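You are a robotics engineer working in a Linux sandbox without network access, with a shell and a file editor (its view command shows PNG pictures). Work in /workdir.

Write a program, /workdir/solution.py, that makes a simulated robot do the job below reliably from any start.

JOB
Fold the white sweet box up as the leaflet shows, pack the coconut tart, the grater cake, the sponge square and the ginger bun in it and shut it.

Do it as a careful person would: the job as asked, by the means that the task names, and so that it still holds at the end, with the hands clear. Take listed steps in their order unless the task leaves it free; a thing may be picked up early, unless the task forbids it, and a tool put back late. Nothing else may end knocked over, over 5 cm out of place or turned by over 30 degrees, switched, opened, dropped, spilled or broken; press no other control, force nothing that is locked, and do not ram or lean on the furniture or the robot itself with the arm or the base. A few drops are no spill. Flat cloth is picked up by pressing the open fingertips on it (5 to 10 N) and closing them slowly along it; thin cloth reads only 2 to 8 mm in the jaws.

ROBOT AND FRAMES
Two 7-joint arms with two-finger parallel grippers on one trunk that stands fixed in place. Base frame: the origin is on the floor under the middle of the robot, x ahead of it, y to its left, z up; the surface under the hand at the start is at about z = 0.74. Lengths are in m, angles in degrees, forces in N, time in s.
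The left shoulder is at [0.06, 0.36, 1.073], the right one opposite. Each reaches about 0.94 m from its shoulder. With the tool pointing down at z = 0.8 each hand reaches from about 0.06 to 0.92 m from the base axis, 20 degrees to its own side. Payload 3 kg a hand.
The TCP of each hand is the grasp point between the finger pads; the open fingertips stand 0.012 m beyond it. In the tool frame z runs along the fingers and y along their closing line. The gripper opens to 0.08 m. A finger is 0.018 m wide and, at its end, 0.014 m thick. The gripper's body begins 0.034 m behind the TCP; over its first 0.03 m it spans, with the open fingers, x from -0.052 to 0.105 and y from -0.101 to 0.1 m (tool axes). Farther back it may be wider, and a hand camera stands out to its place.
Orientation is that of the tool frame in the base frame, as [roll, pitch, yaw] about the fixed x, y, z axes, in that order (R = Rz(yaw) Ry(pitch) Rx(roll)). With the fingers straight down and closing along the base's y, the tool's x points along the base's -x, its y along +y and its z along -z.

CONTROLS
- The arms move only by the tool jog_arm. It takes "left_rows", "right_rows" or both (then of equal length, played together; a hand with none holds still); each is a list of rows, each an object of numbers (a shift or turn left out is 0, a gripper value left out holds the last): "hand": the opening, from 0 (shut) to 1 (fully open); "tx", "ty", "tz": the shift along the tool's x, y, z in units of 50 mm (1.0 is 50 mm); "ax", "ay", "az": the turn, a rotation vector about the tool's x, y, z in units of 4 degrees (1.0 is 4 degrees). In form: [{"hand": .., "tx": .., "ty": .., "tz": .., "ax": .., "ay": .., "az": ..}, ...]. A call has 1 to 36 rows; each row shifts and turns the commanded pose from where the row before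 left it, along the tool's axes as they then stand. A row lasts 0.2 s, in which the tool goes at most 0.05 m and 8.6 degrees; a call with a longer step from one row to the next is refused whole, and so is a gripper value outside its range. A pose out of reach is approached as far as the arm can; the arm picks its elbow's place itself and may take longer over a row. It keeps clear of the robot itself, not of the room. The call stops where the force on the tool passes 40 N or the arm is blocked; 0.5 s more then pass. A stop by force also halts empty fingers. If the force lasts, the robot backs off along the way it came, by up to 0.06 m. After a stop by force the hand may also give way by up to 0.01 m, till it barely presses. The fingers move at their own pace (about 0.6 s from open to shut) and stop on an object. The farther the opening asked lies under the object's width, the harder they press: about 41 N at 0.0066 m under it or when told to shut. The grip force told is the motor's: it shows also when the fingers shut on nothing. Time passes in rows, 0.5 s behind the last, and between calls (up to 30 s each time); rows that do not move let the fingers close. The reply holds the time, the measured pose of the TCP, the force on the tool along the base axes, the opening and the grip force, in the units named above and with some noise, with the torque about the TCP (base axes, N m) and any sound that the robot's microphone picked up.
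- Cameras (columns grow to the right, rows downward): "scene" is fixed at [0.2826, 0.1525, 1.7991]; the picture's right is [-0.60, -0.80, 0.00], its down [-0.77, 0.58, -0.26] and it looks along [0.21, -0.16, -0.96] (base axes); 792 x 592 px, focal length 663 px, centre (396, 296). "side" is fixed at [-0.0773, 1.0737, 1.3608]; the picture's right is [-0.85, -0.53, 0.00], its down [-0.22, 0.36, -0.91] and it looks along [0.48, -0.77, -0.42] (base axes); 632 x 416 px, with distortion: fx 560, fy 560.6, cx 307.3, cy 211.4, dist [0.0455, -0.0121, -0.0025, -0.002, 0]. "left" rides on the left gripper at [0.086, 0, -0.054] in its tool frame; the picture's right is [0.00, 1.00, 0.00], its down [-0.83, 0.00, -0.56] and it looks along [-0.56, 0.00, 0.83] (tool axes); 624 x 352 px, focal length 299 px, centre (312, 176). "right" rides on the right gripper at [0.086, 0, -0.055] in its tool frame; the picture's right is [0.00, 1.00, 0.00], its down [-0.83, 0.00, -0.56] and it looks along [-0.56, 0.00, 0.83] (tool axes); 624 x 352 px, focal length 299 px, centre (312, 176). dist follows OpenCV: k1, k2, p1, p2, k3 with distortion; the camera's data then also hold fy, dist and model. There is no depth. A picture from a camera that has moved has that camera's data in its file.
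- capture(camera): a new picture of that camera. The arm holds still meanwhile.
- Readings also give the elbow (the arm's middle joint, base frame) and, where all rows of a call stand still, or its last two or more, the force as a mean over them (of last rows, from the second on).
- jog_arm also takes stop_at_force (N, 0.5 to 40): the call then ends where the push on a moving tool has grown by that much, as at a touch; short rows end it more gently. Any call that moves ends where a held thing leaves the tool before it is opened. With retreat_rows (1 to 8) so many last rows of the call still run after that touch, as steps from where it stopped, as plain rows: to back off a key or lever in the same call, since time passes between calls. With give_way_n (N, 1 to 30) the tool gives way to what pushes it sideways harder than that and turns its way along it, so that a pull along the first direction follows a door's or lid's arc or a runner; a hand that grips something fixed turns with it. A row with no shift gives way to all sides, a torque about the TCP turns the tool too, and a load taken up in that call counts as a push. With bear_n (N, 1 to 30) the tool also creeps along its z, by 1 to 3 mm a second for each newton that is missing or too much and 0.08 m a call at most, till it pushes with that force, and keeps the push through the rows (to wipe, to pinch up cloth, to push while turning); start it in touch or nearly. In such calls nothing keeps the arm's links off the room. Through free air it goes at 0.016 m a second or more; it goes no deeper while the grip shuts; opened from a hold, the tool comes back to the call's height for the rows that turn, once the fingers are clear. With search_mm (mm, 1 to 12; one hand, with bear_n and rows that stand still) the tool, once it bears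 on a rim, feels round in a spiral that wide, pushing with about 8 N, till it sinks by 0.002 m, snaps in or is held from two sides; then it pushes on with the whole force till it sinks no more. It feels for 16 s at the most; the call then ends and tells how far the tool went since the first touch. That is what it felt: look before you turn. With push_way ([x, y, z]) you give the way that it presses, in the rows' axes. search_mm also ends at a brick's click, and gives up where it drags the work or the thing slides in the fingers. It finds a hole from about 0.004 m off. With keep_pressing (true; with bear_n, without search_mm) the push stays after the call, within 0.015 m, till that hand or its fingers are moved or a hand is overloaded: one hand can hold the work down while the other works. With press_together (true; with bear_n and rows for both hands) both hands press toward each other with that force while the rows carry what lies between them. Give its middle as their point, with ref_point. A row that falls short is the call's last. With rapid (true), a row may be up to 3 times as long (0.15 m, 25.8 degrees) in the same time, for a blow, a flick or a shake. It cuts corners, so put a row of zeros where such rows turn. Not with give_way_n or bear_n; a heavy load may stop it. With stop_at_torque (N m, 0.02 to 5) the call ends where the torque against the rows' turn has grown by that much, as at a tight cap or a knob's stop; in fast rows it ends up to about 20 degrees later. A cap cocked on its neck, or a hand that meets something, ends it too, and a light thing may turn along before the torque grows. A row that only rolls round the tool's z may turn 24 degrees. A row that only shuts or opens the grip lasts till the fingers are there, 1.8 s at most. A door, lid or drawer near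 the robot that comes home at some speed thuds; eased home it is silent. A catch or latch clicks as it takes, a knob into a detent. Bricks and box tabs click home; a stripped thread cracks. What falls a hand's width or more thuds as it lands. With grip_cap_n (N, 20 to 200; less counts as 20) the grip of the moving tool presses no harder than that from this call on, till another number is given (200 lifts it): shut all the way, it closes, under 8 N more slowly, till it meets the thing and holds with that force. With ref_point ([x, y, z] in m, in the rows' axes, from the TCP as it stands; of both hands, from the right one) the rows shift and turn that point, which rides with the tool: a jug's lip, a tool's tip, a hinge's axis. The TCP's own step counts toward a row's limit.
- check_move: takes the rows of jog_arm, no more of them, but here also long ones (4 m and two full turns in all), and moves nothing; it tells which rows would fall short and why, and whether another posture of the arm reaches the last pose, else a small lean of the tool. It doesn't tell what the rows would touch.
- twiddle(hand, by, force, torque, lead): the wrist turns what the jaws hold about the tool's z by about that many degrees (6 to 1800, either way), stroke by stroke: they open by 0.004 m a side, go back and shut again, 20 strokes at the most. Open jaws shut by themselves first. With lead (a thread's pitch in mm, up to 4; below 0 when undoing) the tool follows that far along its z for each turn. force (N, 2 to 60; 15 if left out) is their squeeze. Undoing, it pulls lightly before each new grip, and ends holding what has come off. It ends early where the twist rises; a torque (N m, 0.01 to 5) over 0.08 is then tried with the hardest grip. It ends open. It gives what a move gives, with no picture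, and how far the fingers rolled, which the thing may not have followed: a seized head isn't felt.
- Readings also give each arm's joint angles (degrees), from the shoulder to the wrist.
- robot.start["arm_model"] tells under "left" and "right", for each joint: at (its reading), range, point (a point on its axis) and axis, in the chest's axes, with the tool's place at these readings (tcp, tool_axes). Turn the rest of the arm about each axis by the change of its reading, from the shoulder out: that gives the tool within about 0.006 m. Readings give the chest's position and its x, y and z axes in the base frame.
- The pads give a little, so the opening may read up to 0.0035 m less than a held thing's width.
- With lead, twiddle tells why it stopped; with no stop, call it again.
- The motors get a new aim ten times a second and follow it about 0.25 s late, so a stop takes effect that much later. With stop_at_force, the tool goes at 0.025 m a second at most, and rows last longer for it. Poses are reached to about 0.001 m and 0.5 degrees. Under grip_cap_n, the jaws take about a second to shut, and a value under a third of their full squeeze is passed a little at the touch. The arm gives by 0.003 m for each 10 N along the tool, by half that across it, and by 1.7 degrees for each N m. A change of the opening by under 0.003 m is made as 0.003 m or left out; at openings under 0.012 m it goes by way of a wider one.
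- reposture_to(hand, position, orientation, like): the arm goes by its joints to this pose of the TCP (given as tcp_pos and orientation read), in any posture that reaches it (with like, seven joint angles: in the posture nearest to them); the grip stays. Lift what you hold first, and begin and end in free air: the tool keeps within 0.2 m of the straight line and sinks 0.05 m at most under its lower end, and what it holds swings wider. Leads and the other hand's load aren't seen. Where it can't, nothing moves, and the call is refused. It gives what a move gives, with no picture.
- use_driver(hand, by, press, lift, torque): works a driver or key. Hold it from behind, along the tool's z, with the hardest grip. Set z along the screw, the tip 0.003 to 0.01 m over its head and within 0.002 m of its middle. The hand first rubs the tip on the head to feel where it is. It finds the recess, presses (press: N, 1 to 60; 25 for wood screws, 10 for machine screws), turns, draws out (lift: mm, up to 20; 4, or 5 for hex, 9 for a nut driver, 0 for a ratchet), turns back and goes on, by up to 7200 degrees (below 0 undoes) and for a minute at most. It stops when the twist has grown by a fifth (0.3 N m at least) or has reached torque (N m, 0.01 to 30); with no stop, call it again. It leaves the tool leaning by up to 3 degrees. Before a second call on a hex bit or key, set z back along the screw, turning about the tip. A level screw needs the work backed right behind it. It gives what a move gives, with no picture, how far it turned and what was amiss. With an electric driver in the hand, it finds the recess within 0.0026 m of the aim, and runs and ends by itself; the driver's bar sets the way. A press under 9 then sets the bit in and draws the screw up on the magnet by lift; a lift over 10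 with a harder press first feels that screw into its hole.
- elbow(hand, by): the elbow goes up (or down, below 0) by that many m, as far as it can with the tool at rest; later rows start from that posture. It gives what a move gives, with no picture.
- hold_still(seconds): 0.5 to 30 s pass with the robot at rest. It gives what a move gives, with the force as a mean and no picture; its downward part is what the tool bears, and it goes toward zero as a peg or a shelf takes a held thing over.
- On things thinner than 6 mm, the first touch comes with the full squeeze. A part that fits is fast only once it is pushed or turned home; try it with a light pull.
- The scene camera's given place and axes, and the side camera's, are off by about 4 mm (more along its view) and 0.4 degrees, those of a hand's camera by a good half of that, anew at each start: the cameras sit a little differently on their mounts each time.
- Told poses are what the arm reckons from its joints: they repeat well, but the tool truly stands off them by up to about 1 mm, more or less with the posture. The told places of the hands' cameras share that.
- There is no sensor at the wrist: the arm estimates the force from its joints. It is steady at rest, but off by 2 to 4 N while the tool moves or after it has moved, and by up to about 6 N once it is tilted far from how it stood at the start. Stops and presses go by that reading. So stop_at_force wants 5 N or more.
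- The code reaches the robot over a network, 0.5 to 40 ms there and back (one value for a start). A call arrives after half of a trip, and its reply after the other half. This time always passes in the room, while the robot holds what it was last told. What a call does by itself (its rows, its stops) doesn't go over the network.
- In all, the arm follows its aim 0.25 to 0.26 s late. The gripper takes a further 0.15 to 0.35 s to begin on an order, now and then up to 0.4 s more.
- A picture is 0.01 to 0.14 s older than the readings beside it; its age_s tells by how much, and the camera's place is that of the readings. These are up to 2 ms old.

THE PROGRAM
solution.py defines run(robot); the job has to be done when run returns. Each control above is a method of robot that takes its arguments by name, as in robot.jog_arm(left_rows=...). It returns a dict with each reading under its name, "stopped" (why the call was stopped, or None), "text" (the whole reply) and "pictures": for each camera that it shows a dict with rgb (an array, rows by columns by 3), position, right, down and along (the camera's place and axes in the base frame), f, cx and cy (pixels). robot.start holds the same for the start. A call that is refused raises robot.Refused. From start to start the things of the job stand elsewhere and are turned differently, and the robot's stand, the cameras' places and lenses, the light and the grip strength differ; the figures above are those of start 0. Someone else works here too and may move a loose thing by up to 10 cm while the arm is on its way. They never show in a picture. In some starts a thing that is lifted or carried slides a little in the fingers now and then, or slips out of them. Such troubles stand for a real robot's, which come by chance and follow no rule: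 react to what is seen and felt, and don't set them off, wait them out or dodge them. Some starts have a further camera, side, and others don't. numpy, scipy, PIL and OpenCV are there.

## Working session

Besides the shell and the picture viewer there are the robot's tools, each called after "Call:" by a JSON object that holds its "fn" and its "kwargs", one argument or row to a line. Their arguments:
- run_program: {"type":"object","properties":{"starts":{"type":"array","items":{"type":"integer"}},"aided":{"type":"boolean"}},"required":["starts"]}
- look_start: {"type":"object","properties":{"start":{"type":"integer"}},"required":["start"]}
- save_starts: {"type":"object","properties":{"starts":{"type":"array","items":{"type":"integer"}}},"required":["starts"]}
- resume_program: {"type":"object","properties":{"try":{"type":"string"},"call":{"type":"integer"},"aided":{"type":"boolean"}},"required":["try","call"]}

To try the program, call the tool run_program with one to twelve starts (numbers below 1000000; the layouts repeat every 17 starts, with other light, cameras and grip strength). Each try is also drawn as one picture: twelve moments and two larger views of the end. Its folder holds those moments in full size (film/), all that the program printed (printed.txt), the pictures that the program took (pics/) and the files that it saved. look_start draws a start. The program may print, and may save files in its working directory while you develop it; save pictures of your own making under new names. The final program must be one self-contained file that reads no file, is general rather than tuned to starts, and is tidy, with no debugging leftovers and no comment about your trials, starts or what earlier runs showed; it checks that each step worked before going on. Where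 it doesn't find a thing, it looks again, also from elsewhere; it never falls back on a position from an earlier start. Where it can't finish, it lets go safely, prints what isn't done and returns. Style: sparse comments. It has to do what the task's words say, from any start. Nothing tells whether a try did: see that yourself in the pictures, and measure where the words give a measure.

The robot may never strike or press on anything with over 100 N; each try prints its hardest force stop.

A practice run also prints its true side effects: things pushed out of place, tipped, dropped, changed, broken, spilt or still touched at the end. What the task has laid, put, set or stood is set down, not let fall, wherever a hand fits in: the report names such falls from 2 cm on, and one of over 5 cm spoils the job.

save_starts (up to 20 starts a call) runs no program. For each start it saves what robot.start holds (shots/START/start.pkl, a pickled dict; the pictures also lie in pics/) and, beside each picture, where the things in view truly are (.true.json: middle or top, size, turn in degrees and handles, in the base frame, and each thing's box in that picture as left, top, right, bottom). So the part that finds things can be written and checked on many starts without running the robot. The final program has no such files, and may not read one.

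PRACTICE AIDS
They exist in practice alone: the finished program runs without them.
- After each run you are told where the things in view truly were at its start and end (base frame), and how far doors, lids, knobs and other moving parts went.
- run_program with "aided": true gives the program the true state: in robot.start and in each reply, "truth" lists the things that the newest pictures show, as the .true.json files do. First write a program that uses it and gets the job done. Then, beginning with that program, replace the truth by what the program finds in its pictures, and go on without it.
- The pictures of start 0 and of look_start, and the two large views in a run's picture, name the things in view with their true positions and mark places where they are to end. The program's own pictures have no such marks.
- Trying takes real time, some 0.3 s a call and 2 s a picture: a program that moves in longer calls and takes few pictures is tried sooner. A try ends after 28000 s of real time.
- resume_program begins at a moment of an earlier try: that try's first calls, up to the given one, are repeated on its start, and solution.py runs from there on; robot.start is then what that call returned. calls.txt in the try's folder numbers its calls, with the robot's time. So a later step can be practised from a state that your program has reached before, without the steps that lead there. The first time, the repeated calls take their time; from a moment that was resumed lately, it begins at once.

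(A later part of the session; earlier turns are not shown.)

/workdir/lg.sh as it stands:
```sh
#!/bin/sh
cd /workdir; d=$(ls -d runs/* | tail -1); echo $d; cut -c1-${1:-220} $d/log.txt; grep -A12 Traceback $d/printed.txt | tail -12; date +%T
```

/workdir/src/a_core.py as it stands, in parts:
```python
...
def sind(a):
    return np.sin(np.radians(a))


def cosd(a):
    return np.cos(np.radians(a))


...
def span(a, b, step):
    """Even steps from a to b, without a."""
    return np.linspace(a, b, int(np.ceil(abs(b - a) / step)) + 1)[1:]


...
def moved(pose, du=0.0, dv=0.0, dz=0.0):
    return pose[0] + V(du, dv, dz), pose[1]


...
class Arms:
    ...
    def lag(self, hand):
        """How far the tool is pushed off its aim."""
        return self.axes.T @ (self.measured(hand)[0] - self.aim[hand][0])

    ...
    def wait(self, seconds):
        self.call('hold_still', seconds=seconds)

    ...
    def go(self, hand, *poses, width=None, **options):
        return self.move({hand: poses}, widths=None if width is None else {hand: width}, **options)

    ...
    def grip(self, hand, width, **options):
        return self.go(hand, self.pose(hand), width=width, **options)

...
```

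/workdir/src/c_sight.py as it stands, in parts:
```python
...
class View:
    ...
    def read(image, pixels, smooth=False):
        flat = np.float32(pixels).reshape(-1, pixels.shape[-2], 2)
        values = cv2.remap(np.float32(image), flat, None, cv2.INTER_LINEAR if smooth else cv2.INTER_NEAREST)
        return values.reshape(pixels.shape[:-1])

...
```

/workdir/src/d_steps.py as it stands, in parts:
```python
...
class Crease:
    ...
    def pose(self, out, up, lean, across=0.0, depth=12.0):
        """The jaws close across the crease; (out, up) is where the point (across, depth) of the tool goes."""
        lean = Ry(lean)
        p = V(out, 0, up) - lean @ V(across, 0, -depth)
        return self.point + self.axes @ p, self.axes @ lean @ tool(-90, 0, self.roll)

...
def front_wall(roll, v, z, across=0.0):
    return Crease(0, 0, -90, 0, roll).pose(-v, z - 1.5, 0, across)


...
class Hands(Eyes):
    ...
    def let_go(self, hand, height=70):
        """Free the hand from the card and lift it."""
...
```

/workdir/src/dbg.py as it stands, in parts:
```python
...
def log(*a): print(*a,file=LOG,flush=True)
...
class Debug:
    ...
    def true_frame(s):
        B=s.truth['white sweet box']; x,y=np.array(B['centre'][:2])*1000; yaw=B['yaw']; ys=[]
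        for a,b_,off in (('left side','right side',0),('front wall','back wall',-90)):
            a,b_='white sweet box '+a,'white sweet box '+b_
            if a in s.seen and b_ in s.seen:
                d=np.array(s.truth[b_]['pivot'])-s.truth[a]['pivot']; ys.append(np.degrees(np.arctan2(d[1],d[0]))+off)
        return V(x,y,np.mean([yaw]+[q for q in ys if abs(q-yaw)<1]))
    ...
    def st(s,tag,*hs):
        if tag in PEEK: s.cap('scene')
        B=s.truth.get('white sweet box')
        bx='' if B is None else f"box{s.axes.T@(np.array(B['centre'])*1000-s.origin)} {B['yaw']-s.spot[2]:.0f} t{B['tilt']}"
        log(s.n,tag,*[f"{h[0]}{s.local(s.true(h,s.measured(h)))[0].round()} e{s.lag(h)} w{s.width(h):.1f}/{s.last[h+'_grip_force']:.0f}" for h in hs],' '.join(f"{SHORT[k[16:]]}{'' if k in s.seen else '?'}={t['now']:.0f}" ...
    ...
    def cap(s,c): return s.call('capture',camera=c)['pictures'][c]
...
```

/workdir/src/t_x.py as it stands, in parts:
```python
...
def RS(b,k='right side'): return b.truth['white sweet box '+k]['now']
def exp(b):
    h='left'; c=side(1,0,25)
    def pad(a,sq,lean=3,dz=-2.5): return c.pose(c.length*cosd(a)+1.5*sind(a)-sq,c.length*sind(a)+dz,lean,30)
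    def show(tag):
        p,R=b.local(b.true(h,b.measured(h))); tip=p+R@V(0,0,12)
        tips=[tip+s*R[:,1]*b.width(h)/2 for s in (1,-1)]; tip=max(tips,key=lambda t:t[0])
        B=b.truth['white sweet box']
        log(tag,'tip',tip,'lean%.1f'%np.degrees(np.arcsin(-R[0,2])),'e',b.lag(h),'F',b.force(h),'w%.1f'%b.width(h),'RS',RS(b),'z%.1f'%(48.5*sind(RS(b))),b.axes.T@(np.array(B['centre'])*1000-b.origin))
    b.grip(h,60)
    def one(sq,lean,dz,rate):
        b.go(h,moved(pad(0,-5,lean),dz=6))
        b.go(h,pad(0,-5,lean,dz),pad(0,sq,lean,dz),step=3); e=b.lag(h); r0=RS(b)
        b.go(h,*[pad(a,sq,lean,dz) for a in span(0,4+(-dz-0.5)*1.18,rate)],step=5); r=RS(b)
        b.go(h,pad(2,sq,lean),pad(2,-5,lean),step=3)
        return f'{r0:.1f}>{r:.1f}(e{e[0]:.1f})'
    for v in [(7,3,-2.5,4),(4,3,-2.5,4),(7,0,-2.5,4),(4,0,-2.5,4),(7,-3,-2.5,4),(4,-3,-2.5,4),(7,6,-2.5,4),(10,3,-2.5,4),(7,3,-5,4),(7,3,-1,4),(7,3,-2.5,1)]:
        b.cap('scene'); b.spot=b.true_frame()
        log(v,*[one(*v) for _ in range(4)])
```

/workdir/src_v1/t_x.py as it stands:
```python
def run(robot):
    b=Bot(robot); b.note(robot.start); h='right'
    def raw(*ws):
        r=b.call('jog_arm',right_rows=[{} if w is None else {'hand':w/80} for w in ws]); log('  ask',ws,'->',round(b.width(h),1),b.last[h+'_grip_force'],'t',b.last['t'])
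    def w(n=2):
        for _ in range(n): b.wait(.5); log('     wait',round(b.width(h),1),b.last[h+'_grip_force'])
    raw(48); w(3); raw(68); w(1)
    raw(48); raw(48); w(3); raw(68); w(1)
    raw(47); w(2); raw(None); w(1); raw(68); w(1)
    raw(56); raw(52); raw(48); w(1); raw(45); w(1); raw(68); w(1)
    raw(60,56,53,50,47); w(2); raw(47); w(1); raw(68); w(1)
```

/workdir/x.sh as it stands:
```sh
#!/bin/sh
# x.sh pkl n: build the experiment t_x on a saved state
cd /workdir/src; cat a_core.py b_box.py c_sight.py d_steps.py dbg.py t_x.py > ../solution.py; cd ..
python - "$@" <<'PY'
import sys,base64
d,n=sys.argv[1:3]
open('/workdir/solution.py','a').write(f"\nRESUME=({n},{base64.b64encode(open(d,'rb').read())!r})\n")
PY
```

Call:
{"fn": "resume_program", "kwargs": {
  "try": "093_start8",
  "call": 57,
  "aided": true
}}

```text
start 8: the program ran to its end; ended at 334 s after 189 calls; force stops 0; side effects: sweet box is still touched; sweet box left side is still touched; picture: runs/096_start8/film.png
truly, at the start (base frame, m): white sweet box middle [0.594, 0.172, 0.741], turned 26.0 degrees; coconut tart middle [0.608, -0.134, 0.762], turned -78.0 degrees; white sweet box inside top [0.594, 0.174, 0.743], turned 26.0 degrees; grater cake middle [0.688, -0.117, 0.762], turned -74.0 degrees; sponge square middle [0.768, -0.1, 0.762], turned -83.0 degrees; ginger bun middle [0.848, -0.082, 0.762], turned -78.0 degrees; white sweet box right back ear middle [0.641, 0.318, 0.741], turned to 0.0 degrees (shut 90.0, open 0.0); white sweet box back wall middle [0.545, 0.272, 0.741], turned to -0.0 degrees (shut 90.0, open 0.0); white sweet box right lid wing middle [0.583, 0.412, 0.741], turned to 0.0 degrees (shut 90.0, open 0.0); white sweet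 box lid middle [0.498, 0.367, 0.741], turned to 0.0 degrees (shut 90.0, open 0.0); white sweet box right side middle [0.69, 0.219, 0.741], turned to -0.0 degrees (shut 90.0, open 0.0); white sweet box left back ear middle [0.45, 0.225, 0.741], turned to 0.0 degrees (shut 90.0, open 0.0); cooling board middle [0.728, -0.108, 0.746], turned -78.0 degrees; white sweet box left lid wing middle [0.411, 0.328, 0.741], turned to 0.0 degrees (shut 90.0, open 0.0); white sweet box left side middle [0.499, 0.125, 0.741], turned to 0.0 degrees (shut 90.0, open 0.0); white sweet box lid flap middle [0.454, 0.458, 0.741], turned to 0.0 degrees (shut 90.0, open 0.0)
truly, at the end (base frame, m): white sweet box middle [0.566, 0.162, 0.741], turned 26.0 degrees; coconut tart middle [0.608, -0.134, 0.762], turned -78.0 degrees; white sweet box inside top [0.565, 0.164, 0.743], turned 26.0 degrees; grater cake middle [0.688, -0.117, 0.762], turned -74.0 degrees; sponge square middle [0.768, -0.1, 0.762], turned -83.0 degrees; ginger bun middle [0.848, -0.082, 0.762], turned -78.0 degrees; white sweet box right side middle [0.661, 0.209, 0.741], turned to -0.0 degrees (shut 90.0, open 0.0); white sweet box left side middle [0.471, 0.115, 0.742], turned to 0.2 degrees (shut 90.0, open 0.0); white sweet box front wall middle [0.615, 0.062, 0.742], turned to 0.1 degrees (shut 90.0, open 0.0); white sweet box left front ear middle [0.521, 0.014, 0.742], turned to 0.1 degrees (shut 90.0, open 0.0); white sweet box right back ear middle [0.612, 0.308, 0.742], turned to 0.1 degrees (shut 90.0, open 0.0); white sweet box wall top middle [0.627, 0.037, 0.742], turned to -0.0 degrees (shut 90.0, open 0.0); white sweet box inner wall middle [0.64, 0.013, 0.742], turned to -0.0 degrees (shut 90.0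, open 0.0); white sweet box right front ear middle [0.711, 0.108, 0.742], turned to 0.0 degrees (shut 90.0, open 0.0); white sweet box back wall middle [0.516, 0.262, 0.741], turned to 0.0 degrees (shut 90.0, open 0.0); white sweet box left back ear middle [0.422, 0.214, 0.742], turned to 0.1 degrees (shut 90.0, open 0.0)
truly, parts that move: white sweet box right back ear turns from 90 (shut) to 0 (open) degrees: 0 at the start, 0 to 0.1 on the way, 0.1 at the end; white sweet box back wall turns from 90 (shut) to 0 (open) degrees: -0 at the start, -0 to 0.1 on the way, 0 at the end; white sweet box right lid wing turns from 90 (shut) to 0 (open) degrees: 0 at the start, 0 to 0 on the way, 0 at the end; white sweet box lid turns from 90 (shut) to 0 (open) degrees: 0 at the start, 0 to 0 on the way, 0 at the end; white sweet box right side turns from 90 (shut) to 0 (open) degrees: -0 at the start, -0 to 8.4 on the way, -0 at the end; white sweet box left back ear turns from 90 (shut) to 0 (open) degrees: 0 at the start, 0 to 0.1 on the way, 0.1 at the end; white sweet box left lid wing turns from 90 (shut) to 0 (open) degrees: 0 at the start, 0 to 0 on the way, 0 at the end; white sweet box left side turns from 90 (shut) to 0 (open) degrees: 0 at the start, 0 to 0.2 on the way, 0.2 at the end
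```

```bash
cd /workdir; ./lg.sh
```

```text
runs/096_start8
(7, 3, -2.5, 4) -0.0>5.1(e5.0) 0.1>4.8(e4.8) 0.2>5.0(e4.5) 0.4>5.1(e4.4)
(4, 3, -2.5, 4) 0.5>5.1(e3.2) 0.5>5.1(e3.4) 0.9>5.4(e3.2) 0.9>5.4(e3.3)
(7, 0, -2.5, 4) 0.9>0.0(e6.2) 0.0>-0.0(e3.8) 0.0>-0.0(e3.8) 0.0>-0.0(e4.3)
(4, 0, -2.5, 4) 0.0>0.0(e3.5) 0.0>0.0(e4.1) 0.0>0.0(e4.1) 0.0>-0.0(e3.8)
(7, -3, -2.5, 4) 0.0>0.0(e7.1) 0.0>0.0(e7.0) 0.0>0.0(e7.3) 0.1>0.1(e6.9)
(4, -3, -2.5, 4) 0.1>0.1(e6.6) 0.1>0.1(e7.4) 0.1>0.1(e6.8) 0.1>0.1(e6.2)
(7, 6, -2.5, 4) 0.1>0.8(e5.5) 0.1>3.9(e4.8) 0.4>0.8(e4.8) 0.0>-0.0(e4.3)
(10, 3, -2.5, 4) -0.0>-0.0(e3.2) -0.0>-0.0(e3.8) -0.0>-0.0(e3.4) -0.0>-0.0(e3.0)
(7, 3, -5, 4) -0.0>7.3(e5.4) 1.2>8.0(e5.2) 0.8>8.4(e5.0) 1.2>8.2(e5.3)
(7, 3, -1, 4) 0.8>0.8(e2.9) 0.7>0.7(e3.3) 0.4>0.4(e2.4) 0.4>0.4(e2.5)
(7, 3, -2.5, 1) -0.0>-0.0(e2.5) -0.0>-0.0(e2.4) -0.0>-0.0(e2.6) -0.0>-0.0(e3.1)
11:43:57
```

```bash
cd /workdir; python - <<'EOF'
s=open('src/t_x.py').read()
i=s.index("    b.grip(h,60)")
s=s[:i]+"""    def one(w,sq,lean,dz,rate=4):
        def pad(a,sq,dz=dz): return c.pose(c.length*cosd(a)+1.5*sind(a)-sq,c.length*sind(a)+dz,lean,w/2)
        b.go(h,moved(pad(0,-5),dz=8),width=w)
        b.go(h,pad(0,-5),pad(0,sq),step=3); e=b.lag(h); r0=RS(b)
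        b.go(h,*[pad(a,sq) for a in span(0,3.5+(-dz-0.5)*1.18,rate)],step=5); r=RS(b)
        b.go(h,pad(0,sq,-1),pad(0,-5,-1),step=3)
        return f'{r0:.1f}>{r:.1f}(e{e[0]:.1f},{e[2]:.1f})'
    for v in [(76,7,3,-2.5),(60,7,3,-2.5),(76,7,3,-4),(60,7,3,-4),(76,7,3,-6),(76,10,3,-4),(76,4,3,-4),(76,7,2,-4),(76,7,4,-4),(76,7,5,-4),(60,7,4,-4),(76,7,3,-1),(76,7,3,-2.5)]:
        b.cap('scene'); b.spot=b.true_frame()
        log(v,*[one(*v) for _ in range(3)])
"""
open('src/t_x.py','w').write(s)
EOF
./x.sh runs/093_start8/look57.pkl 57
```

```text
(no output)
```

Call:
{"fn": "resume_program", "kwargs": {
  "try": "093_start8",
  "call": 57,
  "aided": true
}}

```text
start 8: the program ran to its end; ended at 314 s after 170 calls; force stops 0; side effects: sweet box is still touched; sweet box front is still touched; picture: runs/097_start8/film.png
truly, at the start (base frame, m): white sweet box middle [0.594, 0.172, 0.741], turned 26.0 degrees; coconut tart middle [0.608, -0.134, 0.762], turned -78.0 degrees; white sweet box inside top [0.594, 0.174, 0.743], turned 26.0 degrees; grater cake middle [0.688, -0.117, 0.762], turned -74.0 degrees; sponge square middle [0.768, -0.1, 0.762], turned -83.0 degrees; ginger bun middle [0.848, -0.082, 0.762], turned -78.0 degrees; white sweet box right back ear middle [0.641, 0.318, 0.741], turned to 0.0 degrees (shut 90.0, open 0.0); white sweet box back wall middle [0.545, 0.272, 0.741], turned to -0.0 degrees (shut 90.0, open 0.0); white sweet box right lid wing middle [0.583, 0.412, 0.741], turned to 0.0 degrees (shut 90.0, open 0.0); white sweet box lid middle [0.498, 0.367, 0.741], turned to 0.0 degrees (shut 90.0, open 0.0); white sweet box right side middle [0.69, 0.219, 0.741], turned to -0.0 degrees (shut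 90.0, open 0.0); white sweet box left back ear middle [0.45, 0.225, 0.741], turned to 0.0 degrees (shut 90.0, open 0.0); cooling board middle [0.728, -0.108, 0.746], turned -78.0 degrees; white sweet box left lid wing middle [0.411, 0.328, 0.741], turned to 0.0 degrees (shut 90.0, open 0.0); white sweet box left side middle [0.499, 0.125, 0.741], turned to 0.0 degrees (shut 90.0, open 0.0); white sweet box lid flap middle [0.454, 0.458, 0.741], turned to 0.0 degrees (shut 90.0, open 0.0)
truly, at the end (base frame, m): white sweet box middle [0.534, 0.154, 0.741], turned 44.0 degrees; coconut tart middle [0.608, -0.134, 0.762], turned -78.0 degrees; white sweet box inside top [0.533, 0.155, 0.743], turned 44.0 degrees; grater cake middle [0.688, -0.117, 0.762], turned -74.0 degrees; sponge square middle [0.768, -0.1, 0.762], turned -83.0 degrees; ginger bun middle [0.848, -0.082, 0.762], turned -78.0 degrees; white sweet box right side middle [0.61, 0.228, 0.742], turned to 0.7 degrees (shut 90.0, open 0.0); white sweet box front wall middle [0.611, 0.074, 0.742], turned to 0.0 degrees (shut 90.0, open 0.0); white sweet box left side middle [0.457, 0.08, 0.742], turned to 0.2 degrees (shut 90.0, open 0.0); white sweet box right back ear middle [0.533, 0.307, 0.742], turned to 0.0 degrees (shut 90.0, open 0.0); white sweet box left front ear middle [0.535, -0.001, 0.742], turned to 0.1 degrees (shut 90.0, open 0.0); white sweet box wall top middle [0.63, 0.054, 0.742], turned to -0.0 degrees (shut 90.0, open 0.0); white sweet box inner wall middle [0.649, 0.034, 0.742], turned to -0.0 degrees (shut 90.0, open 0.0); white sweet box back wall middle [0.457, 0.234, 0.741], turned to 0.0 degrees (shut 90.0, open 0.0); white sweet box right front ear middle [0.688, 0.146,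 0.742], turned to -0.0 degrees (shut 90.0, open 0.0); white sweet box left back ear middle [0.381, 0.16, 0.742], turned to 0.2 degrees (shut 90.0, open 0.0)
truly, parts that move: white sweet box right back ear turns from 90 (shut) to 0 (open) degrees: 0 at the start, 0 to 0 on the way, 0 at the end; white sweet box back wall turns from 90 (shut) to 0 (open) degrees: -0 at the start, -0 to 0.1 on the way, 0 at the end; white sweet box right lid wing turns from 90 (shut) to 0 (open) degrees: 0 at the start, 0 to 0 on the way, 0 at the end; white sweet box lid turns from 90 (shut) to 0 (open) degrees: 0 at the start, 0 to 0 on the way, 0 at the end; white sweet box right side turns from 90 (shut) to 0 (open) degrees: -0 at the start, -0 to 5.5 on the way, 0.7 at the end; white sweet box left back ear turns from 90 (shut) to 0 (open) degrees: 0 at the start, 0 to 0.3 on the way, 0.2 at the end; white sweet box left lid wing turns from 90 (shut) to 0 (open) degrees: 0 at the start, 0 to 0 on the way, 0 at the end; white sweet box left side turns from 90 (shut) to 0 (open) degrees: 0 at the start, 0 to 0.2 on the way, 0.2 at the end
```

```bash
cd /workdir; ./lg.sh
```

```text
runs/097_start8
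(76, 7, 3, -2.5) -0.0>4.5(e4.9,1.7) 0.2>4.9(e4.6,1.6) 0.2>4.2(e4.3,1.5)
(60, 7, 3, -2.5) 0.2>4.9(e4.6,1.5) 0.4>4.8(e4.4,1.5) 0.4>4.4(e4.3,1.7)
(76, 7, 3, -4) 0.3>5.1(e5.3,3.0) 0.4>4.8(e4.7,2.9) 0.4>4.3(e4.2,3.0)
(60, 7, 3, -4) 0.5>4.2(e4.7,3.0) 0.5>4.3(e4.2,3.0) 0.5>4.1(e4.0,3.0)
(76, 7, 3, -6) 0.6>5.2(e5.7,4.4) 0.9>5.2(e4.2,4.6) 1.0>5.5(e3.7,4.5)
(76, 10, 3, -4) 1.2>5.3(e5.4,2.6) 1.2>4.6(e4.8,2.6) 1.1>4.7(e4.0,2.7)
(76, 4, 3, -4) 1.1>4.3(e3.3,2.9) 1.2>4.5(e2.5,2.8) 1.2>4.5(e2.1,2.8)
(76, 7, 2, -4) 1.2>4.1(e4.2,3.3) 1.1>3.9(e4.0,3.0) 1.0>3.8(e3.4,3.1)
(76, 7, 4, -4) 0.8>3.0(e5.2,2.6) 0.9>3.0(e3.6,2.8) 0.9>3.0(e3.3,2.7)
(76, 7, 5, -4) 1.0>1.9(e5.1,2.9) 0.9>1.7(e3.0,3.1) 1.0>1.6(e2.7,3.0)
(60, 7, 4, -4) 1.0>2.0(e5.4,3.0) 1.0>1.7(e3.5,3.1) 1.0>1.4(e3.1,3.0)
(76, 7, 3, -1) 1.1>2.4(e4.1,-0.1) 1.0>2.4(e3.7,-0.1) 0.9>2.2(e3.2,-0.0)
(76, 7, 3, -2.5) 0.8>1.4(e4.3,1.1) 0.7>1.3(e3.4,1.2) 0.7>1.7(e2.5,1.2)
11:48:04
```

```bash
cd /workdir; python - <<'EOF'
s=open('src/t_x.py').read()
i=s.index("    def one(")
s=s[:i]+"""    w=76; lean=3
    def pad(a,sq,dz=-2.5,lean=3): return c.pose(c.length*cosd(a)+1.5*sind(a)-sq,c.length*sind(a)+dz,lean,w/2)
    for dz in (-1.5,-0.5,0.0,0.5,1.0):
        b.cap('scene'); b.spot=b.true_frame(); log('dz',dz)
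        b.go(h,moved(pad(0,-5),dz=8),width=w)
        b.go(h,pad(0,-5,dz),step=3); show('down')
        for sq in (3,6):
            b.go(h,pad(0,sq,dz),step=3); show(sq)
        for dv in (-3,-6):
            b.go(h,moved(pad(0,6,dz),dv=dv),step=3); show('dv%d'%dv)
        b.go(h,moved(pad(0,-5,dz),dv=dv),step=3)
"""
open('src/t_x.py','w').write(s)
EOF
./x.sh runs/093_start8/look57.pkl 57
```

```text
(no output)
```

Call:
{"fn": "resume_program", "kwargs": {
  "try": "093_start8",
  "call": 57,
  "aided": true
}}

```text
start 8: the program ran to its end; ended at 115 s after 41 calls; force stops 0; side effects: sweet box is still touched; sweet box left side is still touched; picture: runs/098_start8/film.png
truly, at the start (base frame, m): white sweet box middle [0.594, 0.172, 0.741], turned 26.0 degrees; coconut tart middle [0.608, -0.134, 0.762], turned -78.0 degrees; white sweet box inside top [0.594, 0.174, 0.743], turned 26.0 degrees; grater cake middle [0.688, -0.117, 0.762], turned -74.0 degrees; sponge square middle [0.768, -0.1, 0.762], turned -83.0 degrees; ginger bun middle [0.848, -0.082, 0.762], turned -78.0 degrees; white sweet box right back ear middle [0.641, 0.318, 0.741], turned to 0.0 degrees (shut 90.0, open 0.0); white sweet box back wall middle [0.545, 0.272, 0.741], turned to -0.0 degrees (shut 90.0, open 0.0); white sweet box right lid wing middle [0.583, 0.412, 0.741], turned to 0.0 degrees (shut 90.0, open 0.0); white sweet box lid middle [0.498, 0.367, 0.741], turned to 0.0 degrees (shut 90.0, open 0.0); white sweet box right side middle [0.69, 0.219, 0.741], turned to -0.0 degrees (shut 90.0, open 0.0); white sweet box left back ear middle [0.45, 0.225, 0.741], turned to 0.0 degrees (shut 90.0, open 0.0); cooling board middle [0.728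, -0.108, 0.746], turned -78.0 degrees; white sweet box left lid wing middle [0.411, 0.328, 0.741], turned to 0.0 degrees (shut 90.0, open 0.0); white sweet box left side middle [0.499, 0.125, 0.741], turned to 0.0 degrees (shut 90.0, open 0.0); white sweet box lid flap middle [0.454, 0.458, 0.741], turned to 0.0 degrees (shut 90.0, open 0.0)
truly, at the end (base frame, m): white sweet box middle [0.566, 0.161, 0.741], turned 25.0 degrees; coconut tart middle [0.608, -0.134, 0.762], turned -78.0 degrees; white sweet box inside top [0.566, 0.163, 0.743], turned 25.0 degrees; grater cake middle [0.688, -0.117, 0.762], turned -74.0 degrees; sponge square middle [0.768, -0.1, 0.762], turned -83.0 degrees; ginger bun middle [0.848, -0.082, 0.762], turned -78.0 degrees; white sweet box right side middle [0.663, 0.206, 0.741], turned to -0.0 degrees (shut 90.0, open 0.0); white sweet box left side middle [0.47, 0.116, 0.741], turned to 0.0 degrees (shut 90.0, open 0.0); white sweet box front wall middle [0.614, 0.061, 0.742], turned to 0.0 degrees (shut 90.0, open 0.0); white sweet box left front ear middle [0.518, 0.015, 0.742], turned to 0.0 degrees (shut 90.0, open 0.0); white sweet box right back ear middle [0.615, 0.307, 0.742], turned to 0.1 degrees (shut 90.0, open 0.0); white sweet box wall top middle [0.625, 0.035, 0.742], turned to -0.0 degrees (shut 90.0, open 0.0); white sweet box inner wall middle [0.637, 0.01, 0.742], turned to -0.0 degrees (shut 90.0, open 0.0); white sweet box right front ear middle [0.71, 0.104, 0.742], turned to 0.1 degrees (shut 90.0, open 0.0); white sweet box back wall middle [0.519, 0.262, 0.741], turned to 0.0 degrees (shut 90.0, open 0.0); white sweet box left back ear middle [0.423, 0.217, 0.742], turned to 0.0 degrees (shut 90.0, open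 0.0)
truly, parts that move: white sweet box right back ear turns from 90 (shut) to 0 (open) degrees: 0 at the start, 0 to 0.1 on the way, 0.1 at the end; white sweet box back wall turns from 90 (shut) to 0 (open) degrees: -0 at the start, -0 to -0 on the way, 0 at the end; white sweet box right lid wing turns from 90 (shut) to 0 (open) degrees: 0 at the start, 0 to 0 on the way, 0 at the end; white sweet box lid turns from 90 (shut) to 0 (open) degrees: 0 at the start, 0 to 0 on the way, 0 at the end; white sweet box right side turns from 90 (shut) to 0 (open) degrees: -0 at the start, -0 to 2.1 on the way, -0 at the end; white sweet box left back ear turns from 90 (shut) to 0 (open) degrees: 0 at the start, 0 to 0 on the way, 0 at the end; white sweet box left lid wing turns from 90 (shut) to 0 (open) degrees: 0 at the start, 0 to 0 on the way, 0 at the end; white sweet box left side turns from 90 (shut) to 0 (open) degrees: 0 at the start, 0 to 0 on the way, 0 at the end
```

```bash
cd /workdir; ./lg.sh
```

```text
runs/098_start8
dz -1.5
down tip [134.9  25.3   1.1] lean2.7 e [-0.   0.3  0.9] F [-0.3  2.  -0.8] w75.8 RS 0.0 z0.0 [0. 0. 1.]
3 tip [130.2  25.6   1. ] lean2.8 e [2.6 0.6 1. ] F [ 7.5  0.6 -1.5] w77.2 RS -0.0 z-0.0 [0. 0. 1.]
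6 tip [129.5  26.8   1.4] lean2.6 e [4.3 1.6 1.2] F [11.1  2.  -3. ] w78.1 RS 0.3 z0.3 [0. 0. 1.]
dv-3 tip [129.2  25.1   1.3] lean2.7 e [4.2 2.7 1.2] F [10.   5.9 -2.4] w77.9 RS 0.4 z0.3 [0. 0. 1.]
dv-6 tip [129.1  22.8   1.4] lean2.7 e [4.1 3.5 1.3] F [ 8.4  5.4 -1.8] w77.9 RS 0.3 z0.3 [0. 0. 1.]
dz -0.5
down tip [134.9  25.    1.4] lean3.0 e [-0.1  0.1  0.5] F [-0.4  1.8 -0.8] w76.0 RS 0.1 z0.1 [0. 0. 1.]
3 tip [129.6  24.9   1.8] lean2.9 e [2.  0.  0.8] F [ 6.3  1.6 -3.1] w77.0 RS 0.1 z0.1 [0. 0. 1.]
6 tip [128.8  25.9   2.5] lean2.7 e [3.8 0.9 1.4] F [ 9.7  1.6 -4.4] w77.9 RS 1.2 z1.0 [-0.9  0.4  1. ]
dv-3 tip [128.8  25.1   2.8] lean2.7 e [3.8 2.9 1.7] F [ 9.5  5.4 -1.4] w77.9 RS 1.5 z1.3 [-0.9  0.4  1. ]
dv-6 tip [128.8  21.3   2.9] lean2.7 e [3.8 2.1 1.8] F [ 9.   2.8 -2.1] w77.9 RS 1.3 z1.1 [-0.9  0.4  1. ]
dz 0.0
down tip [134.1  25.2   2.1] lean3.0 e [-0.9  0.2  0.7] F [ 1.  -1.2 -1.2] w76.0 RS 0.0 z0.0 [0. 0. 1.]
3 tip [130.6  25.4   3.2] lean2.6 e [2.9 0.3 1.5] F [ 8.9 -0.2 -0.6] w77.4 RS 0.1 z0.1 [0. 0. 1.]
6 tip [124.7  25.1   3.5] lean2.6 e [0.3 0.1 1.8] F [3.  0.8 0. ] w76.5 RS -0.0 z-0.0 [0. 0. 1.]
dv-3 tip [124.2  23.6   3.5] lean2.6 e [0.1 1.4 1.8] F [3.3 5.1 0.7] w76.1 RS -0.0 z-0.0 [0. 0. 1.]
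dv-6 tip [124.2  20.9   3.2] lean2.6 e [0.1 1.7 1.5] F [3.2 2.4 2.3] w76.1 RS -0.0 z-0.0 [ 0.9 -0.4  1. ]
dz 0.5
down tip [134.1  25.2   2.1] lean3.0 e [-0.9  0.4  0.2] F [ 0.3  1.9 -1.5] w76.0 RS -0.0 z-0.0 [0. 0. 1.]
3 tip [129.6  26.    3.3] lean2.7 e [1.9 1.  1.2] F [ 7.3  2.1 -1.8] w77.2 RS 1.7 z1.4 [-0.9  0.4  1. ]
6 tip [128.8  26.7   3.8] lean2.6 e [3.7 1.6 1.6] F [10.2  2.7 -2.5] w78.1 RS 2.1 z1.8 [-0.5  1.3  1. ]
dv-3 tip [128.6  23.3   3.7] lean2.5 e [3.5 1.2 1.5] F [10.7  3.  -0.9] w78.1 RS 1.9 z1.6 [-0.9  0.4  1. ]
dv-6 tip [128.9  20.9   3.6] lean2.5 e [3.7 1.9 1.4] F [10.7  1.9 -2.5] w78.1 RS 1.7 z1.4 [-0.9  0.4  1. ]
dz 1.0
down tip [134.1  25.1   2.2] lean3.0 e [-0.9  0.1 -0.2] F [ 1.1  0.3 -1.7] w76.0 RS 0.5 z0.4 [0.4 0.9 1. ]
3 tip [125.9  25.    3.6] lean2.8 e [-1.2 -0.   1. ] F [ 3.1  0.7 -0.7] w76.1 RS -0.0 z-0.0 [0.4 0.9 1. ]
6 tip [123.5  25.6   3.4] lean2.7 e [-0.7  0.6  0.8] F [3.  1.2 1.7] w76.3 RS -0.0 z-0.0 [0.4 0.9 1. ]
dv-3 tip [123.2  23.8   3.4] lean2.8 e [-0.9  1.6  0.8] F [1.5 2.5 0.8] w76.1 RS -0.0 z-0.0 [0.4 0.9 1. ]
dv-6 tip [123.   19.9   3.5] lean2.8 e [-1.   0.7  0.9] F [1.  3.4 0.3] w76.0 RS -0.0 z-0.0 [0. 0. 1.]
11:50:31
```

```bash
cd /workdir; for f in $(grep -l " pinched " runs/*/log.txt | tail -8); do echo "## $f"; grep -A9 " pinched " $f | grep -vE "plan|==" | sed -E 's/(LS|RS|LB|RB|LF|RF)\??=[0-9-]+ //g' | cut -c1-170; done; ls dev; grep -ln click dev/* | head
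```

```text
## runs/088_start3/log.txt
297 pinched r[  1. -82.  29.] e[0.6 1.3 2.9] w8.9/44 FW=90 WT=73 IW=108 box[0.2 1.1 2. ] 0 t0
302 look rs d1 sh0.97 [529. 197.   5.] err[ 0.8 -2.1  0.2] WT=80(76) 0.4s
305 look rs d0 sh0.97 [529. 197.   5.] err[ 0.8 -2.1  0.2] WT=80(76) 0.4s
308 jog_arm TEXT ['heard: click, click'] STOP None
309 top r[  1. -82.  64.] e[0.6 1.1 5.5] w0.0/34 FW=90 WT=81 IW=98 box[-0.6  2.2  1. ] 0 t0
311 make_room lid 0.6s
## runs/093_start0/log.txt
305 pinched r[  1. -83.  29.] e[0.6 0.4 2.8] w9.0/38 FW=90 WT=71 IW=109 box[-1.4  0.3  2. ] 0 t0
310 LOOK FAILED sh0.48 [564. 238.   3.] err[ 0.5 15.8 -0.3] WT=80(68) IW=100(78)
310 TROUBLE the box does not look as it should
310 halt l[ -2. 134.  81.] e[-0.3 -0.2 -0.3] w69.5/0 r[ -0. -83. 118.] e[-0.2  0.1 -0.3] w29.3/1 BW=2 FW=86 WT=68 LID=2 IW=78 box[ -1.2 -15.7  68. ] 0 t14
END t=429 pics 89
## runs/093_start10/log.txt
312 pinched r[  2. -79.  45.] e[ 1.5  5.  18.6] w15.9/34 FW=90 WT=97 IW=61 box[1.1 1.6 1. ] -0 t0
312 TROUBLE the card is not in the jaws
312 halt l[ -2. 135.  81.] e[-0.6  0.  -0.2] w69.7/0 r[  2. -79.  45.] e[ 1.5  5.  18.6] w15.9/34 FW=90 WT=97 IW=61 box[1.1 1.6 1. ] -0 t0
END t=426 pics 88
## runs/093_start7/log.txt
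305 pinched r[  0. -83.  30.] e[0.4 0.6 3.6] w9.1/38 FW=90 WT=75 IW=105 box[ 0.5 -0.1  2. ] 0 t0
310 look rs d1 sh0.94 [562. 201.   3.] err[ 0.7 -1.1 -0.3]  0.4s
313 look rs d1 sh0.95 [561. 201.   3.] err[ 0.4 -0.7 -0.4]  0.4s
316 jog_arm TEXT ['heard: click, click'] STOP None
317 top r[  1. -82.  65.] e[0.4 1.2 6.5] w0.0/29 FW=90 WT=82 IW=97 box[0.7 0.7 1. ] 0 t0
319 make_room lid 0.6s
box.py
clear.py
col.py
core.py
crop.py
dbg.py
geo.py
kin.py
lay.py
lay2.py
lib1.py
lib2.py
maps.py
mont.py
off.py
old
rect.py
starts.py
steps.py
t20.py
t21.py
t22.py
t23.py
t24.py
t25.py
t26.py
t27.py
t28.py
t29.py
t30.py
t31.py
t32.py
t33.py
t34.py
t35.py
t36.py
t37.py
t38.py
t39.py
t40.py
t41.py
t42.py
t43.py
t44.py
t45.py
t46.py
t47.py
t48.py
t49.py
t50.py
t51.py
t52.py
t53.py
t54.py
t55.py
t56.pygrep: dev/old: Is a directory
```

```bash
cd /workdir; python - <<'EOF'
s=open('src/t_x.py').read()
i=s.index("def exp(b)")
s=s[:i].replace("b.cap('scene'); b.spot=b.true_frame()","")+"""def exp(self):
    hand='right'; roll=ROLL
    self.go(hand, front_wall(roll, -85, 31), width=36, step=6); self.st('a',hand)
    self.go(hand, front_wall(roll, -78.5, 24.5), step=4); self.st('b',hand)
    self.go(hand, front_wall(roll, -72.5, 18), step=4); self.st('c',hand)
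    self.let_go(self.holder); self.st('free',hand)
    self.go(hand, front_wall(roll, -83.5, 18), width=0); self.st('closing',hand)
    self.wait(2); self.st('pinched',hand)
    self.grip(hand,13); self.st('13',hand)
    for z in (12,9,7,5,3,1):
        self.go(hand, front_wall(roll, -83.5, z), step=3); self.st(z,hand)
    self.grip(hand,0); self.st('shut',hand)
    self.wait(1); self.st('shut',hand)
    self.grip(hand,30); self.st('open',hand)
    self.go(hand, front_wall(roll, -83.5, 70), step=10); self.st('up',hand)
ROLL=0
"""
open('src/t_x.py','w').write(s)
EOF
./x.sh runs/093_start10/look290.pkl 304
cat > lg.sh <<'EOF'
#!/bin/sh
cd /workdir; d=$(ls -d runs/* | tail -1); echo $d; sed -E "${2:+s/($2)\??=[0-9-]+ //g}" $d/log.txt | cut -c1-${1:-220}; grep -A12 Traceback $d/printed.txt | tail -12; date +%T
EOF
```

```text
(no output)
```

Call:
{"fn": "resume_program", "kwargs": {
  "try": "093_start10",
  "call": 304,
  "aided": true
}}

```text
start 10: the program ran to its end; ended at 437 s after 18 calls; force stops 0; side effects: none; picture: runs/099_start10/film.png
truly, at the start (base frame, m): white sweet box middle [0.635, 0.219, 0.741], turned 5.0 degrees; coconut tart middle [0.633, -0.254, 0.762], turned -23.0 degrees; white sweet box inside top [0.635, 0.22, 0.743], turned 5.0 degrees; grater cake middle [0.665, -0.178, 0.762], turned -19.0 degrees; sponge square middle [0.698, -0.103, 0.762], turned -28.0 degrees; ginger bun middle [0.73, -0.027, 0.762], turned -23.0 degrees; white sweet box left side middle [0.529, 0.209, 0.741], turned to 0.0 degrees (shut 90.0, open 0.0); white sweet box left back ear middle [0.52, 0.32, 0.741], turned to 0.0 degrees (shut 90.0, open 0.0); white sweet box back wall middle [0.625, 0.329, 0.741], turned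 to -0.0 degrees (shut 90.0, open 0.0); white sweet box left front ear middle [0.539, 0.097, 0.741], turned to -0.0 degrees (shut 90.0, open 0.0); white sweet box front wall middle [0.645, 0.108, 0.741], turned to -0.0 degrees (shut 90.0, open 0.0); white sweet box right side middle [0.741, 0.228, 0.741], turned to 0.0 degrees (shut 90.0, open 0.0); white sweet box left lid wing middle [0.52, 0.43, 0.741], turned to 0.0 degrees (shut 90.0, open 0.0); white sweet box wall top middle [0.647, 0.08, 0.741], turned to -0.0 degrees (shut 90.0, open 0.0); white sweet box right back ear middle [0.731, 0.338, 0.741], turned to 0.0 degrees (shut 90.0, open 0.0); white sweet box lid middle [0.616, 0.435, 0.741], turned to 0.0 degrees (shut 90.0, open 0.0)
truly, at the end (base frame, m): white sweet box middle [0.565, 0.201, 0.741], turned 2.0 degrees; coconut tart middle [0.633, -0.254, 0.762], turned -23.0 degrees; white sweet box inside top [0.565, 0.203, 0.743], turned 2.0 degrees; grater cake middle [0.665, -0.178, 0.762], turned -19.0 degrees; sponge square middle [0.698, -0.103, 0.762], turned -28.0 degrees; ginger bun middle [0.73, -0.027, 0.762], turned -23.0 degrees; white sweet box wall top middle [0.568, 0.118, 0.791], turned to 90.5 degrees (shut 90.0, open 0.0); white sweet box front wall middle [0.568, 0.115, 0.766], turned to 89.4 degrees (shut 90.0, open 0.0); white sweet box inner wall middle [0.568, 0.122, 0.766], turned to 88.7 degrees (shut 90.0, open 0.0); white sweet box left front ear middle [0.516, 0.116, 0.766], turned to 89.6 degrees (shut 90.0, open 0.0); white sweet box right front ear middle [0.621, 0.12, 0.766], turned to 89.6 degrees (shut 90.0, open 0.0); white sweet box back wall middle [0.56, 0.313, 0.741], turned to 0.0 degrees (shut 90.0, open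 0.0); white sweet box right back ear middle [0.615, 0.288, 0.766], turned to 87.7 degrees (shut 90.0, open 0.0); white sweet box left back ear middle [0.507, 0.283, 0.766], turned to 87.6 degrees (shut 90.0, open 0.0); white sweet box lid middle [0.556, 0.418, 0.741], turned to -0.0 degrees (shut 90.0, open 0.0); white sweet box left side middle [0.483, 0.198, 0.766], turned to 89.6 degrees (shut 90.0, open 0.0)
truly, parts that move: white sweet box left side turns from 90 (shut) to 0 (open) degrees: 0 at the start, -0.1 to 151.4 on the way, 89.6 at the end; white sweet box left back ear turns from 90 (shut) to 0 (open) degrees: 0 at the start, -38.2 to 154.7 on the way, 87.6 at the end; white sweet box back wall turns from 90 (shut) to 0 (open) degrees: -0 at the start, -1 to 4 on the way, 0 at the end; white sweet box left front ear turns from 90 (shut) to 0 (open) degrees: -0 at the start, -37.7 to 108.5 on the way, 89.6 at the end; white sweet box front wall turns from 90 (shut) to 0 (open) degrees: -0 at the start, -0.2 to 90.5 on the way, 89.4 at the end; white sweet box right side turns from 90 (shut) to 0 (open) degrees: 0 at the start, 0 to 149.1 on the way, 90 at the end; white sweet box left lid wing turns from 90 (shut) to 0 (open) degrees: 0 at the start, 0 to 1.4 on the way, 1.2 at the end; white sweet box wall top turns from 90 (shut) to 0 (open) degrees: -0 at the start, -0.1 to 97.8 on the way, 90.5 at the end
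```

```bash
cd /workdir; ./lg.sh 200 'LS|RS|LB|RB|LF|RF'
```

```text
runs/099_start10
305 a r[ -0. -87.  41.] e[-0.3 -2.  -1.9] w36.1/2 WT=97 FW=89 IW=57 box[ 0.5 -0.3  1. ] 0 t0
306 b r[ -1. -81.  34.] e[-0.7 -2.5 -2.9] w35.9/1 WT=97 FW=88 IW=55 box[ 0.5 -0.3  1. ] 0 t0
307 c r[ -1. -75.  26.] e[-0.9 -2.9 -3.7] w35.9/1 WT=97 FW=88 IW=53 box[ 0.5 -0.3  1. ] 0 t0
309 free r[ -0. -76.  26.] e[-0.3 -3.7 -4.3] w36.1/1 WT=96 FW=88 IW=50 box[ 0.4 -5.3  2. ] 0 t0
310 closing r[  0. -87.  27.] e[ 0.2 -3.7 -2.7] w9.1/17 WT=71 FW=90 IW=109 box[ 0.4 -3.3  1. ] 0 t0
311 pinched r[ -0. -87.  27.] e[-0.2 -3.8 -2.8] w9.1/34 WT=72 FW=90 IW=108 box[ 0.4 -4.3  2. ] 0 t0
312 13 r[ -0. -87.  26.] e[-0.1 -3.9 -4.3] w13.0/0 WT=76 FW=90 IW=102 box[ 0.4 -4.3  1. ] 0 t0
313 12 r[ -0. -87.  20.] e[-0.  -3.7 -4.4] w13.0/0 WT=78 FW=90 IW=101 box[ 0.4 -4.3  1. ] 0 t0
314 jog_arm TEXT ['heard: click, click'] STOP None
314 9 r[  0. -87.  19.] e[ 0.2 -3.2 -1.8] w13.0/0 WT=81 FW=90 IW=98 box[ 0.4 -4.3  1. ] 0 t0
315 7 r[  0. -86.  19.] e[ 0.1 -3.   0.3] w13.0/0 WT=81 FW=90 IW=98 box[ 0.4 -4.3  1. ] 0 t0
316 5 r[  0. -86.  19.] e[ 0.1 -2.3  2. ] w13.0/0 WT=82 FW=90 IW=97 box[ 0.4 -4.3  1. ] 0 t0
317 3 r[  0. -86.  19.] e[ 0.5 -2.   3.6] w13.0/0 WT=86 FW=90 IW=93 box[ 0.4 -4.3  1. ] 0 t0
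318 1 r[  1. -85.  18.] e[ 0.6 -1.8  5.3] w13.0/0 WT=89 FW=90 IW=90 box[ 0.4 -4.3  1. ] 0 t0
319 shut r[  1. -85.  18.] e[ 1.  -1.9  5.2] w9.1/34 WT=91 FW=90 IW=90 box[ 0.5 -2.3  2. ] 0 t0
320 shut r[  1. -85.  18.] e[ 1.  -1.8  5.2] w9.1/34 WT=91 FW=90 IW=90 box[ 0.5 -2.3  2. ] 0 t0
321 open r[  1. -85.  18.] e[ 0.8 -1.9  5.4] w30.2/0 WT=90 FW=89 IW=89 box[ 0.5 -2.3  1. ] 0 t0
322 up r[ -0. -87.  78.] e[-0.4 -3.5 -4.5] w30.2/0 WT=90 FW=89 IW=89 box[ 0.5 -2.3  1. ] 0 t0
11:58:44
```

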